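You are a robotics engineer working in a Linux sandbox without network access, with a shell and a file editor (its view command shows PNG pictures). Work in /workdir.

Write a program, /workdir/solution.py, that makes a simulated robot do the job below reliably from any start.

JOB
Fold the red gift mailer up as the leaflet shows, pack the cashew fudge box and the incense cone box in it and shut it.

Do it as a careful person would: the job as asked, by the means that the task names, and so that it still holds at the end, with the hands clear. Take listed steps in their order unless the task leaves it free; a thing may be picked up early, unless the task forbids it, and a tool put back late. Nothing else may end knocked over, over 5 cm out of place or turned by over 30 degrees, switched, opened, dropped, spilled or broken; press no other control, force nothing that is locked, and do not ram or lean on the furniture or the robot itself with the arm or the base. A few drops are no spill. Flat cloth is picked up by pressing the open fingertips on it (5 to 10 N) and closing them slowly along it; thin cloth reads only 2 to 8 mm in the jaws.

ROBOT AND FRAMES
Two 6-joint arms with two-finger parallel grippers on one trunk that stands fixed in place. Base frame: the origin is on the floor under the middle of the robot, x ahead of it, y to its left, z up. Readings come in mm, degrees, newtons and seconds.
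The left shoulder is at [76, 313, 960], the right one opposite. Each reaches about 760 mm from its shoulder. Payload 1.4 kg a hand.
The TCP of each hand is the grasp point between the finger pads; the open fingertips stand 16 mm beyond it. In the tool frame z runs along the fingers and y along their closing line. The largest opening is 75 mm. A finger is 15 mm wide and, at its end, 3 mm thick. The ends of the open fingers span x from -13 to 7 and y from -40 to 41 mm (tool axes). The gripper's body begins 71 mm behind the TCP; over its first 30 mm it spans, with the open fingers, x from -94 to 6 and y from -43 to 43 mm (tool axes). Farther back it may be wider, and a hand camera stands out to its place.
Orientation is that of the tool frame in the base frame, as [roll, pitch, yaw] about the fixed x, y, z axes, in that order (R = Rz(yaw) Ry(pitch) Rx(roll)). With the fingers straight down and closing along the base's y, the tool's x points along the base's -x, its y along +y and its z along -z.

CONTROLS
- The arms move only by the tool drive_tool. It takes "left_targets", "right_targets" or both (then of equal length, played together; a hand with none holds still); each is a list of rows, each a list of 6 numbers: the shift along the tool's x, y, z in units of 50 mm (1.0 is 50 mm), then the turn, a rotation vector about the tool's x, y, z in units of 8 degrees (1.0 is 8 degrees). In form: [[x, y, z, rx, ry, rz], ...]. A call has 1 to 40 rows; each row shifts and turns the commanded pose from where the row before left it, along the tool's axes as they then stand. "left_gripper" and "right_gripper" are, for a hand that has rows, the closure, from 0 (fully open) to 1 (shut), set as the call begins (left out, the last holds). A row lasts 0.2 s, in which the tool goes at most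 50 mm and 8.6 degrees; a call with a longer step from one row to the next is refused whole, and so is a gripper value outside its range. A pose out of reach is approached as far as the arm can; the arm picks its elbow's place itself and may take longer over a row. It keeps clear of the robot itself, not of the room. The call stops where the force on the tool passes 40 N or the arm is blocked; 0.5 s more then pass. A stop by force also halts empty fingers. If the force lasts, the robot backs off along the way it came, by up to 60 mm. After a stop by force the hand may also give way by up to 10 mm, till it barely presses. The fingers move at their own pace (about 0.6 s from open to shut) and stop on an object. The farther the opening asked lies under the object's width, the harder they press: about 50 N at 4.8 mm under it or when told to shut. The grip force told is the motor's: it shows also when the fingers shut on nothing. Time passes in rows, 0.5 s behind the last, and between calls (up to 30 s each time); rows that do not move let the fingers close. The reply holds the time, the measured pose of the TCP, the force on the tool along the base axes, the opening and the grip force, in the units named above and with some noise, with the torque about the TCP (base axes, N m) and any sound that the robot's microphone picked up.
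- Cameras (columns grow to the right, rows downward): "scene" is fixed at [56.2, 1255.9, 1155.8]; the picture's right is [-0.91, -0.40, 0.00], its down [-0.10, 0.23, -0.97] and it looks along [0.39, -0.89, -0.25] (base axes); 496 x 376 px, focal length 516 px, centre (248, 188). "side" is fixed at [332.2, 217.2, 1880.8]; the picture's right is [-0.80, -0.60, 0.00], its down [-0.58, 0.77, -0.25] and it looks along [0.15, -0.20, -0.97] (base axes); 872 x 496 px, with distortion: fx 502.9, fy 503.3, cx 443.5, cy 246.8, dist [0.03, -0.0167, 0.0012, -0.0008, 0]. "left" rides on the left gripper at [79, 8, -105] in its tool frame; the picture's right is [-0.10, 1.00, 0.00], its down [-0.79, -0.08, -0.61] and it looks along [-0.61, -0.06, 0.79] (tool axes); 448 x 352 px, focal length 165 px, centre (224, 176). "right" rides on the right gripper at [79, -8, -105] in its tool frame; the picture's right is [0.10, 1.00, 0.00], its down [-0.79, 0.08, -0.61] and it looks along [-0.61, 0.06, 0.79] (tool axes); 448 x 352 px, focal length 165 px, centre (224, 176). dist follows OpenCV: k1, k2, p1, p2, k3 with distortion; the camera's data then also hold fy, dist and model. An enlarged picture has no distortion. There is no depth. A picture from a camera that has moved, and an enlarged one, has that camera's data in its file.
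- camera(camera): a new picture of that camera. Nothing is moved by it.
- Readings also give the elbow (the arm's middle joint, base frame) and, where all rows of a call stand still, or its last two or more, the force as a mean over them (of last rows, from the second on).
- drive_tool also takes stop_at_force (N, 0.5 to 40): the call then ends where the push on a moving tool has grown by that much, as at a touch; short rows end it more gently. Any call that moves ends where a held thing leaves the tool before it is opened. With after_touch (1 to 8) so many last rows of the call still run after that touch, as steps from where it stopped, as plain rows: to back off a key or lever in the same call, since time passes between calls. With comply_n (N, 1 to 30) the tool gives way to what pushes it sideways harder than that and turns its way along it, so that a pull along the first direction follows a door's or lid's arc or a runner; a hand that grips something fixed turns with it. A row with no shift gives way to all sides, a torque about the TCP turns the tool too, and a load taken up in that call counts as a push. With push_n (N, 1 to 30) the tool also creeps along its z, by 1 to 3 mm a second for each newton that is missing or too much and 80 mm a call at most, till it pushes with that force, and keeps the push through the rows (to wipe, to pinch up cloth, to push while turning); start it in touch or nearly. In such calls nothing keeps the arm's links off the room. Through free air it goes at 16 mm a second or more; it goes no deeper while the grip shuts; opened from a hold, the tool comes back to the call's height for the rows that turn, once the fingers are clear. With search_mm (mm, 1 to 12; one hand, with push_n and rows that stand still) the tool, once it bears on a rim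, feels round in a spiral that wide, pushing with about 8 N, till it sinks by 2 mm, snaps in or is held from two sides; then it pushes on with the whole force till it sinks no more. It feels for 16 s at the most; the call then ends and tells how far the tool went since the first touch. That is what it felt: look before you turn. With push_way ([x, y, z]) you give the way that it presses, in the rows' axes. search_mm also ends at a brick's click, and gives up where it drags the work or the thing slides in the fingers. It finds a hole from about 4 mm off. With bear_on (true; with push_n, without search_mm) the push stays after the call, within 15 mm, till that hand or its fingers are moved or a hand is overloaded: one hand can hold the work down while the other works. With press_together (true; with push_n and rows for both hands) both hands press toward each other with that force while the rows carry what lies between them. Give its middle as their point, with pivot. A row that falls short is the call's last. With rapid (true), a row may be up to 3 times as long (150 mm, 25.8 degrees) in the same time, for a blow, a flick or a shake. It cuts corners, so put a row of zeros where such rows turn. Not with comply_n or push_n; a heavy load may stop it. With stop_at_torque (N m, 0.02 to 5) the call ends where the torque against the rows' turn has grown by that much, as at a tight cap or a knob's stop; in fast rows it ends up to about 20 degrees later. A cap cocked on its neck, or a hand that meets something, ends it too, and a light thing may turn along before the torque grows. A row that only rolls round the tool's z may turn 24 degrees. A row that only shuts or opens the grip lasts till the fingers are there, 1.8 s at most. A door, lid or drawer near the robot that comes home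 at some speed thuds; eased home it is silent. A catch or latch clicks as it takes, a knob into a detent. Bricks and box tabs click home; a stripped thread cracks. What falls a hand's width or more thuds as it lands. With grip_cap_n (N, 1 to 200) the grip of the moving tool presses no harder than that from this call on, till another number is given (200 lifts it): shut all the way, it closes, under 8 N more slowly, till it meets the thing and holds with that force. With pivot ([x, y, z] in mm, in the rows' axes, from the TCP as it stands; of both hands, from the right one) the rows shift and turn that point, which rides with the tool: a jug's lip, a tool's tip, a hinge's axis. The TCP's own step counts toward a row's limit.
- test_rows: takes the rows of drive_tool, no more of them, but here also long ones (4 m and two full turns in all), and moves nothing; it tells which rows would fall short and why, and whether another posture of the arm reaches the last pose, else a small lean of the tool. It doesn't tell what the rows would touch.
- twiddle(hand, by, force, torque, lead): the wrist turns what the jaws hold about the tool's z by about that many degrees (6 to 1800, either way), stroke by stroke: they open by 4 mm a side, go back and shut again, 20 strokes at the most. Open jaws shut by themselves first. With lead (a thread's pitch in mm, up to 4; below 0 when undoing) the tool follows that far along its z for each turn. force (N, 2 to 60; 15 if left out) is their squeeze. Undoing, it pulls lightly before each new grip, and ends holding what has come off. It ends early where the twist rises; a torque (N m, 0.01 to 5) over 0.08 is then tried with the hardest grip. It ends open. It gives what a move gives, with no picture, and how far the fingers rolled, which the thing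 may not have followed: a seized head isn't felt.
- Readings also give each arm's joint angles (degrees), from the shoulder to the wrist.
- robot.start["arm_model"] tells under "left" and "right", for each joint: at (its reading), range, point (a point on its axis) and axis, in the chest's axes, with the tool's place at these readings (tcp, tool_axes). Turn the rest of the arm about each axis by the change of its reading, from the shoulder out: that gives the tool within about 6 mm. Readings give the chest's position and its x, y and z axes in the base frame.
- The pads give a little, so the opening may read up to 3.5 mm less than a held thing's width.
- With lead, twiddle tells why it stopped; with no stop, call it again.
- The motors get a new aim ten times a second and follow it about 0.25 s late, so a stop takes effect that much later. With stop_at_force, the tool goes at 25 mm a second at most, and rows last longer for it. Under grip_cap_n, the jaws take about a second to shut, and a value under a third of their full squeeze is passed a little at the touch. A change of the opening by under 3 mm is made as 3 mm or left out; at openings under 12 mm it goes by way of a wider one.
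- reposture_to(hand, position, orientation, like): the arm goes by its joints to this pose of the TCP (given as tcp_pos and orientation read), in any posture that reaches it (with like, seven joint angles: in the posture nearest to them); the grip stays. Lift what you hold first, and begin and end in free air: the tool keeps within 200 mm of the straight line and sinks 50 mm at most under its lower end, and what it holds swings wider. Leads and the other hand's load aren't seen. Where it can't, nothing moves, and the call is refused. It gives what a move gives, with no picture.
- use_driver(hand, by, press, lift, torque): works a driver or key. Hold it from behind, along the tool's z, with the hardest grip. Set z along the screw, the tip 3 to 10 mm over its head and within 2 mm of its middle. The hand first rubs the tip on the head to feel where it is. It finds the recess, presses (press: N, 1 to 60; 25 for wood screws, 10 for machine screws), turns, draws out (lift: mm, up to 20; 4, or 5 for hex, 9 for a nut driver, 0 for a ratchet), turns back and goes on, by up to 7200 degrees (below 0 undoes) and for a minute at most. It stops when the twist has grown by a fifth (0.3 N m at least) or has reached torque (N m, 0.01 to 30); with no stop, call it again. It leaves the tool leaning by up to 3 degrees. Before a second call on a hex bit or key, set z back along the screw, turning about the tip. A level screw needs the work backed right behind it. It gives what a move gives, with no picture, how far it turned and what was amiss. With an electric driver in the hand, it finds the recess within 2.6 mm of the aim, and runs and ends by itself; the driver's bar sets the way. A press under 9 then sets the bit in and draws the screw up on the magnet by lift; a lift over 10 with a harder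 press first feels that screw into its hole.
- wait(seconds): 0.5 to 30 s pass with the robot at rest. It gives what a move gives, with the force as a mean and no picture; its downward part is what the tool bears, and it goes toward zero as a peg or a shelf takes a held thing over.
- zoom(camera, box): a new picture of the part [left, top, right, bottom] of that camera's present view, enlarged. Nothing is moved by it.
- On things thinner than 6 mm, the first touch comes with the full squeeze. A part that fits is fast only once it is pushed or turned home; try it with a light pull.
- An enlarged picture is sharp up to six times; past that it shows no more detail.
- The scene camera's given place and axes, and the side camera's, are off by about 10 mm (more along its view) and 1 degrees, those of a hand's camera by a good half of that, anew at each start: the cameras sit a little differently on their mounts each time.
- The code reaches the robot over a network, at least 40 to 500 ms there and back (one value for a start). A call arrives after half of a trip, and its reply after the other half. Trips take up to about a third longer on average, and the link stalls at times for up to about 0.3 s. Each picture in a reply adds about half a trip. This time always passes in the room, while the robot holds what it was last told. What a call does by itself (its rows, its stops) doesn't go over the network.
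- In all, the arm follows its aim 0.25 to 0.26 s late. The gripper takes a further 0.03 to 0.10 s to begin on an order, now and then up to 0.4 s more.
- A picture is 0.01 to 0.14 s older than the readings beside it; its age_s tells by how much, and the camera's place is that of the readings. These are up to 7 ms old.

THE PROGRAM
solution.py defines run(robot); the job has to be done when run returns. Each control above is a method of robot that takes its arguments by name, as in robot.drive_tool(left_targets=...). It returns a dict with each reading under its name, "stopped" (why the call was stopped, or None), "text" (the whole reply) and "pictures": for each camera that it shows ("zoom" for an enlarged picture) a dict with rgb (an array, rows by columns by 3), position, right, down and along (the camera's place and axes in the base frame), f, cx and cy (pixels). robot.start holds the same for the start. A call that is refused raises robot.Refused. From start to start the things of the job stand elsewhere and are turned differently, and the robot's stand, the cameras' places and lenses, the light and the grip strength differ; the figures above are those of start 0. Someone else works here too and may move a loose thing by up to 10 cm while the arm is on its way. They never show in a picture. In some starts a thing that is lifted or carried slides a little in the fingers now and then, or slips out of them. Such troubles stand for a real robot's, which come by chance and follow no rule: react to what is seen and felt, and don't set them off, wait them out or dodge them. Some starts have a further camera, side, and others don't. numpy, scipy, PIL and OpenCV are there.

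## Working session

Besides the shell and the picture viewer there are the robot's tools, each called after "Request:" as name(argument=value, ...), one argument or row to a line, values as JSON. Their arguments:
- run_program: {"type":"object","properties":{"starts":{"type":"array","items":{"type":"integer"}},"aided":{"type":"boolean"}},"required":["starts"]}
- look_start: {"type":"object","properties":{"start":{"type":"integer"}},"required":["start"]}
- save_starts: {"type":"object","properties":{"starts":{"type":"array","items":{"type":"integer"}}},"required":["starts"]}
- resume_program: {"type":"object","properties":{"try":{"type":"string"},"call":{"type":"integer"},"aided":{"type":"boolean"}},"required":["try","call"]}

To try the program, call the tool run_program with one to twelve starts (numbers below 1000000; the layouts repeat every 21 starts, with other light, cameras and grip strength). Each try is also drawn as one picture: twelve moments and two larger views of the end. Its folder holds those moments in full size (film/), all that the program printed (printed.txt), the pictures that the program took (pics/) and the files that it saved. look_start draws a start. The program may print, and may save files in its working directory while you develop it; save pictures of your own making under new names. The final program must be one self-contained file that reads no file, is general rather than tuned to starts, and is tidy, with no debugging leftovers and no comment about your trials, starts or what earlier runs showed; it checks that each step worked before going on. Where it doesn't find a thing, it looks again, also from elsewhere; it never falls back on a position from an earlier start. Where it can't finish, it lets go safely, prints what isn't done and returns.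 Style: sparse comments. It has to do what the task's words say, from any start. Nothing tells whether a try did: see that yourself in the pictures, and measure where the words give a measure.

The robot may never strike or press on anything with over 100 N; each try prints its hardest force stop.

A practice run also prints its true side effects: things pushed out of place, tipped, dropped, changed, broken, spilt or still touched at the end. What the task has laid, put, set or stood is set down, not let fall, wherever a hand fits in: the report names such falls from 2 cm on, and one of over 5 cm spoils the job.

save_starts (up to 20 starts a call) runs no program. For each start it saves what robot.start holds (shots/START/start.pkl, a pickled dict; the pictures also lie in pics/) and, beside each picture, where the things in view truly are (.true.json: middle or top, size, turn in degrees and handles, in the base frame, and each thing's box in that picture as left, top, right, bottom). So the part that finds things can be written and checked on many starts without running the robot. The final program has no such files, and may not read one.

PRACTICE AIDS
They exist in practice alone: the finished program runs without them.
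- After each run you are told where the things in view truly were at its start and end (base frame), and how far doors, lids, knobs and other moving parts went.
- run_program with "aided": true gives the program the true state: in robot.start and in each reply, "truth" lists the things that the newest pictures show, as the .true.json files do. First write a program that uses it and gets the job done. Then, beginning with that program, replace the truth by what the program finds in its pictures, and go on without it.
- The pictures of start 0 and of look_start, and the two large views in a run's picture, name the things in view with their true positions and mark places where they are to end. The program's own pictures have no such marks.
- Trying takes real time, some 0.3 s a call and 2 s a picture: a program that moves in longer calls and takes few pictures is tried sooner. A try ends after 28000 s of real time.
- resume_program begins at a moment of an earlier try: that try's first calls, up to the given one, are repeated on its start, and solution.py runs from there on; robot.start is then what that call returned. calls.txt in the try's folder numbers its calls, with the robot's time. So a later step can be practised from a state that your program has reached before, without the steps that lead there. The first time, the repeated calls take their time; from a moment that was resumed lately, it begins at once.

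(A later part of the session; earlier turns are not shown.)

```bash
cd /workdir && wc -l src/* && ls
```

```text
  137 src/a_core.py
  257 src/b_arm.py
   80 src/c_shape.py
  132 src/c_space.py
  276 src/d_sight.py
  152 src/e_gauge.py
  153 src/e_table.py
  170 src/f_job.py
  473 src/g_steps.py
 1830 total
dev
old
pics
runs
shots
solution.py
src
start0
```

```bash
cd /workdir && cat src/g_steps.py
```

```text
# --------------------------------------------------------------- the steps

ATTEMPTS = 5

# Where the arms reach the mailer best for each kind of work: x, y and turn.
FOR_WALLS, FOR_EARS, FOR_ROLLING = (433, 188, -4), (377, 250, -94), (400, 202, -92)
FOR_PACKING, FOR_SHUTTING = (375, 135, -120), (435, 200, -10)
FOR_WINGS = {"L": (415, 195, -80), "R": (415, 200, -92)}

# The hand's lean at each angle of a flap that it folds.
LEANS = {
    "earFL": [(-62, 10, 25, 15), (-20, 12, 30, 12), (20, 20, 27, 3), (70, 30, 10, 0), (110, 30, -3, -10),
              (160, 27, -13, -30)],
    "earBL": [(-62, 20, -5, -110), (-20, 22, -8, -100), (20, 38, 3, -75), (70, 38, 16, -60), (110, 34, 26, -43),
              (160, 28, 39, -28)],
    "earFR": [(-62, -14, 20, 0), (-20, -17, 26, 0), (20, -35, 30, 0), (70, -48, 15, -25), (110, -48, 3, -45),
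              (160, -46, -8, -55)],
    "earBR": [(-62, -50, -10, -90), (-20, -45, -13, -90), (20, -41, 0, -105), (70, -40, 10, -120),
              (110, -35, 25, -135), (148, -31, 40, -138)],
    "wingL": [(-30, 20, -8, -75), (0, 25, -10, -75), (40, 28, -5, -60), (80, 28, 5, -45), (120, 25, 18, -30),
              (145, 25, 28, -15), (170, 25, 35, -15)],
    "wingR": [(-30, -40, -10, -150), (0, -45, -15, -150), (40, -35, -5, -150), (80, -28, 5, -150),
              (120, -25, 20, -140), (145, -25, 30, -135), (170, -30, 40, -145)]}


def lean_at(name, angle):
    angles, *columns = vec(LEANS[name]).T
    return lean(*[np.interp(angle, angles, column) for column in columns])


class Job(Bench):
    """The steps of the leaflet; attempt counts the repeats of each."""

    def hand_of(self, name):
        return self.left if name[-1] == "L" else self.right

    def survey(self, attempt):
        self.mailer, views = Gauge(self.body).calibrate(10 + 3 * attempt)
        self.table, self.cameras = Table(views, self.mailer), []
        before, share = fit_mailer(views[:2], self.mailer, [])
        self.look()
        if share < 0.5 or apart(before.place, self.mailer.place) > 7:
            raise Failed("the blank has been moved")
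        cameras = [FixedCamera(self.body, name) for name in self.body.robot.start["pictures"] if name not in HANDS]
        self.cameras = [camera for camera in cameras if camera.align(self.mailer)]
        wide = self.overviews()
        self.table = Table(views + 3 * wide, self.mailer)
        boxes = [spot_box(views[1::-1] + wide + views[:1:-1], name, self.table.z) for name in GOODS]
        if all(boxes):
            self.table.mark_tray(*[place[:3, 3] for place, _ in boxes])

    def slide_blank(self, attempt, within=20):
        arm, goal = self.left, self.table.spot(self.mailer, FOR_WALLS)
        for _ in range(5):
            if apart(self.mailer.place, goal) < within + 6 * attempt:
                return
            leg, pad = plan_slide(arm, self.table, self.mailer, goal)
            arm.opening, arm.point = 75, TIP
            self.approach((arm, shift(0, 0, 65) @ pad))
            if apart(self.mailer.place, leg[0]) > 12:
                continue
            self.move(arm, shift(0, 0, 8) @ pad, (pad, -20 * EZ))
            way = leg @ pad
            ahead = unit(np.gradient(way[:, :3, 3], axis=0))
            self.body.move(arm, *zip(way, 7.5 * ahead - 20 * EZ), step=4)
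            T = arm.tool() @ shift(TIP) @ inv(pad)
            self.mailer.place = flat_pose(*T[:2, 3], yaw_of(T), self.table.z)
            self.lift_off(arm, up=65)
            self.look()
        raise Failed("the blank does not come to its place")

    def ready(self, flap, length):
        flap.arm.opening, flap.arm.point = 75, vec(-5, 37.5 * flap.arm.side, 16)
        return flap.arm, flap.arc(0, length + 8, (5,), up=60)

    def scoop(self, flap, length):
        """Raise a flat flap's edge by friction and tilt one fingertip in under it."""
        arm, upright = flap.arm, (4.5, 0, 6)
        for push in (5, 5.8, 6.6):
            self.move(arm, self.ready(flap, length)[1], flap.arc(0, length + 7, upright, up=6))
            self.move(arm, *[flap.arc(0, length + gap, upright, force, 3 - push, -1.5)
                             for gap, force in ((7, 0), (1, 3), (-1, push))], step=3)
            edge, lift = self.read(flap)[1], (push, 0.7, 12.5)
            if edge > length - 14:
                self.move(arm, flap.arc(0, edge, upright, push), *[flap.arc(0, edge, hand, *lift) for hand in (
                    upright, (3, -25, 8), (15, -25, 0))], step=3, turn=3)
                if self.read(flap)[1] > edge - 12:
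                    break
            self.move(arm, shift(0, 0, 25) @ self.where(arm))
        else:
            raise Failed("the fingertip slips over the edge")
        for hand in ((30, -24, -6), (46, -20, -10), (52, -20, -8), (58, -18, -8)):
            self.move(arm, flap.arc(0, edge, hand, *lift), turn=3)
            if hand[0] > 40 and self.read(flap)[1] < edge - 4:
                return

    def crease_front(self, attempt):
        arm, other, R = self.right, self.left, lean(0, -30, 180)
        flap = Flap(arm, {}, "F", -70)
        self.slide_blank(attempt, 40)
        other.opening, other.point = 0, TIP
        self.approach((other, at((-60, 80, 70), R)), self.ready(flap, 63))
        self.press_on(other, (-60, 80), R, (0, -3, -20))
        self.scoop(flap, 63)
        self.move(arm, flap.arc(0, 57, (54, -20, -8), 2, 0.7, 14), flap.arc(0, 48, (56, -15, -5), 1.5, 0.7, 12),
                  flap.arc(0, 47, (54, -12, -4), up=6), step=4, turn=3)
        self.lift_off(other, at((-60, 80, 38), R), at((-60, 5, 40), R))
        self.press_on(other, (-60, 5), R, (0, -3, -22))
        self.move(arm, flap.arc(15, 49, (50, -12, -4), 1, 5), step=4, turn=3)
        for force in (6, 8, 10, 12):
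            self.move(arm, flap.arc(28, 52, (50, -8, -3), 1, force), step=4, turn=3)
            if self.read(flap)[0] > 26:
                break
        self.move(arm, flap.arc(43, 50, (50, -6), 0, 4.5), flap.arc(10, 55, (48,)), flap.arc(10, 75, (48,)),
                  flap.arc(40, 110, (40,)), step=6)
        self.lift_off(other)

    def crease_back(self, attempt):
        arm, other, R = self.left, self.right, lean(5, 38, 180)
        flap = Flap(arm, {}, "B", -40)
        self.slide_blank(attempt, 45)
        other.opening, other.point = 0, TIP
        self.approach(self.ready(flap, 239.3), (other, at((-40, -22, 70), R)))
        self.press_on(other, (-40, -22), R, (0, 3, -22))
        self.scoop(flap, 239.3)
        self.move(arm, flap.arc(8, 236, (50, -20, -8), 2, 1.5), flap.arc(20, 230, (52, -25, -3), 1.5, 2),
                  flap.arc(35, 222, (50, -25), 1, 2), flap.arc(50, 220, (45, -25), 0, 1),
                  flap.arc(68, 220, (45, -25), 0, 1), step=8, turn=3)
        self.move(arm, *[flap.arc(a, 220, (48, -25)) for a in (55, 40, 20)], flap.arc(20, 265, (48, -25)))
        self.lift_off(other, up=60)

    def crank(self, flap, angles, radius, hand, force):
        """Push a wall round, harder where it trails."""
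        for angle in angles:
            for _ in range(3):
                self.move(flap.arm, flap.arc(angle, radius, hand(angle), 0, force), step=7)
                lag = angle - self.read(flap)[0]
                force = np.clip(force + 0.15 * np.radians(lag) * radius, 0, 11)
                if lag < 15:
                    break

    def overfold(self, flap, radius, hand, top, slant):
        """Press a wall far past upright, so that it springs back to upright."""
        force, angle, way = 10, 138, flap.axes @ (0, -sind(slant), -cosd(slant))
        while angle < top - 1 and force < 32:
            force = min(force + np.clip((top - angle) / 2, 2, 6), 32)
            self.move(flap.arm, (flap.arc(min(angle + 6, top), radius, hand)[0], force * way), rest=1)
            angle, reached = self.read(flap)
            if not radius - 20 < reached < radius + 15:
                break
        self.move(flap.arm, (flap.arc(145, radius, hand)[0], 7 * way))

    def raise_back(self, attempt):
        arm, other, R, hand = self.left, self.right, lean(0, 52, 180), (50, -33)
        flap, start = Flap(arm, {}, "B", -40), self.mailer.folds["B"]
        if start < 60:
            self.slide_blank(attempt, 50)
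            angles = np.linspace(max(start - 12, 7), 92, 8)
            way = [flap.arc(angles[0], 265, hand)] + [flap.arc(a, 215, hand, 0, max(a - 20, 0) / 60) for a in angles]
        else:
            way = [flap.arc(min(start, 90) - 18, 140, hand)]
        arm.opening, other.opening, arm.point, other.point = 0, 0, TIP, TIP
        self.approach((arm, way[0]), (other, at((-40, -40, 55), R)))
        self.press_on(other, (-40, -40), R, (0, 3, -20))
        self.move(arm, *way, flap.arc(90, 140, hand, 1, 2), flap.arc(88, 56, hand, 2, 4))
        self.crank(flap, (100, 115, 130), 53, lambda a: (95 - a / 2, a / 4 - 42), 4.5)
        self.move(arm, (flap.arc(135, 53, (28, -9))[0], vec(0, -3.3, -9)))
        self.lift_off(other, at((-40, -75, 38), R), at((-40, -150, 70), lean(0, 58, 180)),
                      at((20, -235, 80), lean(0, 40, 180)))
        self.mailer.folds["B"] = 145
        self.go(other, PARK)
        self.overfold(flap, 53, (20, -5), 162 + 4 * attempt, 18)
        self.move(arm, *[flap.arc(a, 55, (90 - a / 2, -15), (a - 85) / 25, (a - 85) / 16) for a in (130, 115, 100, 85)],
                  flap.arc(62, 65, (50, -20)), step=6)
        self.move(arm, self.where(arm, arm.goal) @ shift(0, 0, -60))

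    def raise_front(self, attempt):
        arm, other, R = self.right, self.left, lean(11, 5, 180)
        flap, start = Flap(arm, {}, "F", -25), min(self.mailer.folds["F"], 85)
        low = max(8, start - 17)
        arm.opening, other.opening, arm.point, other.point = 0, 0, TIP, TIP
        self.approach((arm, flap.arc(max(40, low), 110, (45,))), (other, at((-62, 12, 75), R)))
        self.press_on(other, (-62, 12), R, (0, -2, -20))
        self.move(arm, flap.arc(low + 4, 78, (48,)), flap.arc(low - 1, 72, (48,)), flap.arc(low + 1, 58, (48,)))
        self.move(arm, flap.arc(low + 2, 50, (51, -4)))
        self.crank(flap, np.arange(136, low + 10, -18)[::-1], 48, lambda a: (52, -4), 4.5 if start < 50 else 2)
        self.move(arm, (flap.arc(141, 50, (50, -4))[0], vec(0, 4, -11)))
        self.lift_off(other, at((-80, 10, 80), R), at((-145, 3, 130), lean(5, 2, 180)))
        self.overfold(flap, 48, (34, -4), 162 + 4 * attempt, 13)
        self.move(arm, *[flap.arc(a, 50, (40, -4), (a - 85) / 25, (a - 85) / 14) for a in (130, 115, 100, 85)],
                  flap.arc(60, 55, (40,)), step=6)
        self.move(arm, flap.arc(60, 110, (30,)))

    def eased(self, arm, name, angles, way):
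        other, start = self.body.other(arm), self.mailer.folds[name]
        poses = ease(arm, [self.world(stop)[0] for stop in way],
                     [self.mailer.bent(**{name: max(a + 8, start)}) for a in angles], other, [other.goal])
        return [(T, force) for T, (_, force) in zip(inv(self.mailer.place) @ poses, way)]

    def fold_ear(self, attempt, name):
        arm = self.hand_of(name)
        self.tow(self.left, FOR_EARS)
        self.clamp(self.body.other(arm))
        folds, top = self.mailer.folds, LEANS[name][-1][0] + 4 * attempt
        start = min(folds[name], 90)

        def stop(a, radius, height):
            flap = Flap(arm, folds, name, WALLS[name[-2]] * (61.5 + height))
            return flap.polar(a, radius, lean_at(name, a), across=np.clip((a - start) / 50, 0, 1))

        angles = np.r_[start - 30, np.arange(top, start - 25, -20)[::-1]]
        arm.opening, arm.point = 0, TIP
        way = self.eased(arm, name, angles, [stop(start - 30, 47, 38)] + [
            stop(a, np.interp(a, (20, 100), (43, 38)), np.interp(a, (20, 65, top), (13, 21, 10))) for a in angles[1:]])
        self.travel(arm, way[0])
        self.follow(arm, *way[1:])
        back = [shift(0, 0, max(way[-1][0][2, 3] - T[2, 3], -5) * (a > 85)) @ T
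                for a, (T, _) in zip(angles, way) if a > 45][::-1]
        self.move(arm, *back, shift(0, 0, 60) @ back[-1] @ shift(0, 0, -20))

    def crease_side(self, attempt, side):
        """One hand tips the mailer, so that a finger of the other gets under its side and can raise it."""
        arm, name, s = self.hand_of(side), "outer" + side, SIDES[side]
        other, flap, hand = self.body.other(arm), Flap(arm, {}, name, -13), (50, -20)
        self.tow(self.left, FOR_ROLLING if side == "L" else FOR_EARS)
        self.clamp(other, 0)
        arm.opening, arm.point = 60, vec(-5, 30 * arm.side, 16)
        self.approach((arm, flap.arc(0, 155, hand, up=50)))
        hold = self.where(other, other.goal)
        self.move(other, pose(about(1, -s * (7 + attempt)), (-103 * s, 0, 5)) @ shift(103 * s, 0, 0) @ hold, step=5, turn=2)
        self.move(arm, flap.arc(0, 150, hand, up=8), flap.arc(0, 112, hand, up=8), step=8)
        self.move(other, (hold, vec(1.5 * s, 0, -15)))
        self.move(arm, flap.arc(20, 114, (52, -25), 1.5, 2), flap.arc(35, 114, (50, -25), 1, 2),
                  *[flap.arc(a, 112, (tilt, -25), 0, 1.5) for a, tilt in ((50, 45), (70, 32), (88, 25))], step=8, turn=3)
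        self.move(arm, flap.arc(70, 112, (30, -25)), flap.arc(50, 112, (45, -25)), flap.arc(33, 114, (52, -25)),
                  flap.arc(33, 152, (50, -25)), step=10)

    def roll_side(self, attempt, side):
        """Stand the outer wall up, roll the inner wall over the ears and squeeze till both tabs click."""
        arm, s = self.hand_of(side), SIDES[side]
        self.tow(self.left, FOR_ROLLING)
        self.clamp(self.body.other(arm))

        def stop(inside, z, tilt=0, push=0, down=0, v=-8):
            return at((s * (103.2 - inside), v, z), about(1, s * tilt) @ lean(0, 26, -90), (-s * push, 0, -down))

        def jaws(opening):
            arm.opening, arm.point = opening, vec(0, s * opening / 2, 16)

        low, tilt = min(self.mailer.folds["outer" + side], 55) - 11, 12 * (s > 0)
        jaws(56)
        self.travel(arm, stop(-145, 110, 25))
        self.move(arm, stop(-146 * cosd(low - 3), 146 * sind(low - 3), 28), stop(-116 * cosd(low), 116 * sind(low), 28),
                  stop(-76, 82, 28, 0.3, -0.3), stop(-44, 100, 24, 0.6), stop(-8, 105, 18, 1, 0.5), step=9)
        self.follow(arm, stop(10, 104, 14, 2.2, 2), stop(24, 98, 8 + tilt / 2, 2.8, 3.5), stop(35, 88, 4 + tilt, 2, 4),
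                    stop(41, 76, tilt, 1, 4), stop(42, 65, tilt, 0, 4), most=5, step=5)
        for a in (115, 135, 150, 162):
            jaws(11 + 35 * sind(a))
            self.move(arm, stop(8 + 35 * sind(a), 68 + 35 * cosd(a), tilt * sind(a), 0, 4 * sind(a)), rest=1, step=5)
        self.body.heard, arm.point = "", TIP
        for z in (19, 35) * 3:
            arm.opening = 28
            self.move(arm, stop(5, z, v=-2), step=8, rest=1)
            self.body.grip(arm, 8, 5)
            self.move(arm, stop(3.5, z - 8, down=11, v=-2), step=3, rest=1)
            self.move(arm, stop(3.5, z - 4, v=-2))
            if self.body.heard.count("click") > 1:
                break
        self.body.grip(arm, 36)
        self.move(arm, stop(3.5, 85, v=-8), stop(-25, 115, v=-35))

    def pack(self, attempt, name):
        arm = self.right
        self.tow(arm, FOR_PACKING, 40)
        self.unclamp()
        self.park(self.left, -25)
        if attempt and self.packed(name):
            return
        v, roll = (22, 22) if "fudge" in name else (-24, -7)

        def berth(size, z):
            aside = np.interp(z, (0, 80, 90), (v, v - 12 * (roll > 0), -42))
            middle = (3 * max(z - 80, 0), aside, CARD + z + size[1] / 2 * abs(sind(roll)) + size[2] / 2 * cosd(roll))
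            return self.mailer.place @ pose(about(0, roll), middle) @ shift(0, 0, -size[2] / 2)

        place, size, hold = self.pick(arm, name, berth)
        try:
            self.body.move(arm, shift(0, 0, 45) @ place @ hold)
            self.approach((arm, inv(self.mailer.place) @ berth(size, 90) @ hold))
            self.check_hold(arm, size)
        except Failed:
            self.check_hold(arm, size)
            self.travel(arm, inv(self.mailer.place) @ shift(0, 0, 45) @ place @ hold)
            self.set_down(arm, size, lambda z: shift(0, 0, z / 2) @ place @ hold)
            raise
        self.set_down(arm, size, lambda z: berth(size, z) @ hold)
        if not self.packed(name):
            raise Failed("the box is not in the mailer")

    def packed(self, name):
        arm = self.right
        arm.opening, arm.point = 50, TIP
        self.travel(arm, pose(lean(-33, 8, 0), (10, -40, 92)))
        found = find_box([take_view(self.body, arm)], name, self.table.z) or self.seek(arm, name)
        return (np.abs(carry(inv(self.mailer.place), found[0][:3, 3])[:2]) < (75, 55)).all()

    def check_hold(self, arm, size):
        if abs(arm.width - size[1]) > 7:
            raise Failed("the box is not in the jaws")

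    def set_down(self, arm, size, above):
        self.body.move(arm, above(80), above(6), step=8)
        self.body.settle(arm)
        self.body.move(arm, (above(0), -3 * EZ), step=3)
        arm.load = arm.load[:0]
        self.body.grip(arm, size[1] + 6, 4, grip_cap_n=200)
        self.body.move(arm, above(80), above(90), step=9)

    def seek(self, arm, name):
        for turn in (0, 35, -30):
            self.park(arm, turn)
            found = (find_box([take_view(self.body, arm)], name, self.table.z)
                     or spot_box(self.overviews()[::-1] + [take_view(self.body, self.left)], name, self.table.z))
            if found:
                return found
        raise Failed("the box is not to be seen")

    def best_hold(self, arm, place, size, berth):
        """How to face a box, end for end or a little from its side, and the hand's pose on it."""
        card, options = cKDTree(self.mailer.dots()), []
        for half, tilt, roll in block((0, 180), (28, 22, 34, 40, 12), (0, -9, 9)):
            turn, hold = pose(about(2, half) @ about(0, roll)), pose(lean(-tilt, 0, 0), (-4, 0, size[2] - 10.5))
            poses = vec(place @ turn, shift(0, 0, 50) @ place @ turn, berth(size, 0), berth(size, 80), berth(size, 90)) @ hold
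            short = max(2 - room_in_joints(arm.angles(poses @ shift(-TIP))).min(), 0)
            cost = crowding(arm, poses[:2], card, self.table.z, []).sum() + 300 * short + abs(tilt - 27) + 25 * abs(roll)
            options.append((cost, turn, hold))
        return min(options, key=lambda option: option[0])[1:]

    def pick(self, arm, name, berth):
        """Take a box across its width; gives its place, its size and the hand's pose on it."""
        arm.opening, arm.point = 75, TIP
        place, size = self.seek(arm, name)
        for _ in range(5):
            before, (turn, hold) = place, self.best_hold(arm, place, size, berth)
            self.travel(arm, inv(self.mailer.place) @ shift(0, 0, 45) @ place @ turn @ hold)
            place, size = find_box([take_view(self.body, arm)], name, self.table.z) or self.seek(arm, name)
            place = min(place, place @ flat_pose(0, 0, 180), key=lambda T: apart(T, before))
            if apart(place, before) < 25:
                break
        else:
            raise Failed("the box is not where it was seen")
        place = place @ turn
        for z in (25, 0):
            self.body.move(arm, shift(0, 0, z) @ place @ hold, step=8)
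            self.body.settle(arm)
        self.body.grip(arm, 0, 7, grip_cap_n=12)
        self.check_hold(arm, size)
        balls = block(np.linspace(-0.4, 0.4, 5), (-0.27, 0.27), (0.25, 0.75)) * size
        arm.load = np.c_[carry(shift(TIP) @ inv(hold), balls), [12] * len(balls)]
        return place, size, hold

    def fold_wing(self, attempt, side):
        arm, name = self.hand_of(side), "wing" + side
        self.tow(self.body.other(arm), FOR_WINGS[side])
        self.clamp(self.body.other(arm))
        folds = self.mailer.folds
        angles = np.r_[-30, -30, np.linspace(0, 165 + 2 * attempt, 12)]
        arm.opening, arm.point = 0, TIP
        way = self.eased(arm, name, angles, [
            Flap(arm, folds, name, 174.6 + 40 * (i == 0)).polar(a, 38, lean_at(name, a), np.interp(a, (0, 30, 60, 90), (0, 1, 1, 0)),
                                                                np.interp(a, (0, 30, 60), (0, 4, 3)))
            for i, a in enumerate(angles)])
        self.travel(arm, way[0])
        self.follow(arm, *way[1:], most=4)
        self.move(arm, (way[-1][0], 2 * way[-1][1]), rest=1)
        back = [T for a, (T, _) in zip(angles, way) if a > 50][::-1]
        self.move(arm, *back, back[-1] @ shift(0, 0, -40))

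    def fold_tuck(self, attempt):
        arm = self.left
        self.tow(arm, FOR_SHUTTING)
        self.unclamp()

        def hold(angle):
            return panel_poses(self.mailer.folds | {"tuck": angle})["tuck"] @ pose(
                facing((sind(48), -cosd(48), 0), -EY), (-15, 270, 0))

        self.pinch(arm, hold(self.mailer.folds["tuck"]), 45, 60)
        self.move(arm, *[(hold(a), vec(0, back, -8)) for a, back in ((0, 0), (25, 2.5), (50, 1.5), (80, 1.5))], turn=4)
        self.move(arm, (hold(60), vec(0, 0.5, -6)), hold(44))
        self.let_go(arm, 30, 60)

    def shut_lid(self, attempt):
        """One finger bends the tuck in, the other pushes the lid; the hand carries both down."""
        arm, tuck = self.left, self.mailer.folds["tuck"]

        def on(panel, reach, lid, bend, roll, press=0, off=0):
            T = panel_poses(self.mailer.folds | {"lid": lid, "tuck": bend})[panel]
            return at(carry(T, PANELS[panel][1] + (-15, reach, -2.5 - off)), about(0, -roll) @ lean(20, 0, 180),
                      press * T[:3, 2])

        def jaws(opening, finger):
            arm.opening, arm.point = opening, vec(6, finger * opening / 2, 16)

        jaws(75, -1)
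        self.approach((arm, on("tuck", 44, 0, tuck, 35, off=25)))
        self.follow(arm, on("tuck", 44, 0, tuck, 35), on("tuck", 42, 10, tuck + 6, 35, 2.5),
                    on("tuck", 40, 14, 68, 35, 5), on("tuck", 39, 10, 92, 35, 6), on("tuck", 39, 7, 110, 35, 5.5))
        jaws(49, -1)
        self.move(arm, on("tuck", 39, 7, 113, 35, 5.5), rest=2)
        self.follow(arm, *[(on("tuck", 39, lid, 116, max(42 - lid, -33))[0], vec(0, back, -down)) for lid, back, down in (
            (16, -0.5, 6), (26, -1.5, 6.5), (38, -0.5, 6), (50, 0.5, 5.5), (60, 1, 5), (68, 1, 4.5), (78, 0.5, 4.5))])
        jaws(49, 1)
        reach = norm(self.where(arm)[1:3, 3] - (61.5, 64.6))
        for opening, lid, roll in ((49, 76, -18), (58, 77, 0), (75, 78, 4)):
            jaws(opening, 1)
            self.move(arm, on("lid", reach, lid, 0, roll, 6.5), turn=4, rest=1)
        self.move(arm, on("lid", reach, 90, 0, 4, 7), on("lid", reach, 90, 0, 4, 14), step=4, rest=1)
        self.lift_off(arm)
        self.park(arm)

    def steps(self):
        """Title, action, the folds that should result, and the good and the bearable angle of the first."""
        yield "find the blank", self.survey
        yield "lay the blank ready", self.slide_blank
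        yield "crease the front wall", self.crease_front, {"F": 19}, (11, 9)
        yield "crease the back wall", self.crease_back, {"B": 25}, (15, 12)
        yield "stand the back wall up", self.raise_back, {"B": 93, "earBL": -37, "earBR": -37}, (89, 80)
        yield "stand the front wall up", self.raise_front, {"F": 88, "earFL": -20, "earFR": -20}, (84, 76)
        for hand, side in (("right", "R"), ("left", "L")):
            for wall, name in (("back", "earB" + side), ("front", "earF" + side)):
                yield f"fold the {wall} {hand} ear in", partial(self.fold_ear, name=name), {name: 86}, (72, 60)
        for hand, side in (("right", "R"), ("left", "L")):
            yield f"fold the {hand} wall up", partial(self.crease_side, side=side), {"outer" + side: 41}, (28, 20)
            yield (f"lock the {hand} wall", partial(self.roll_side, side=side),
                   {"outer" + side: 90, "top" + side: 80, "inner" + side: 99}, (82, 80))
        for name in GOODS:
            yield "pack the " + name, partial(self.pack, name=name)
        for hand, side in (("left", "L"), ("right", "R")):
            yield f"fold the {hand} wing", partial(self.fold_wing, side=side), {"wing" + side: 92}, (86, 78)
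        yield "fold the tuck flap", self.fold_tuck, {"tuck": 39}, (28, 22)
        yield "shut the lid", self.shut_lid, {"lid": 90, "tuck": 89}, (86, 84)

    def carry_out(self, title, action, folds=(), least=()):
        def done(attempt):
            self.look(*folds)
            return folds and self.mailer.folds[next(iter(folds))] > np.interp(attempt, (0, 2), least)

        for attempt in range(ATTEMPTS):
            try:
                if attempt:
                    self.back_off()
                    if action != self.survey and done(attempt - 1):
                        return True
                action(attempt)
                self.mailer.folds.update(folds)
                if not folds or done(attempt):
                    return True
            except (Failed, self.body.robot.Refused) as trouble:
                print(f"{title}: {trouble}")
        return False


def run(robot):
    job = Job(robot)
    steps = list(job.steps())
    while steps and job.carry_out(*steps[0]):
        steps.pop(0)
    job.back_off()
    if steps:
        print("Not done: " + ", ".join(step[0] for step in steps))
```

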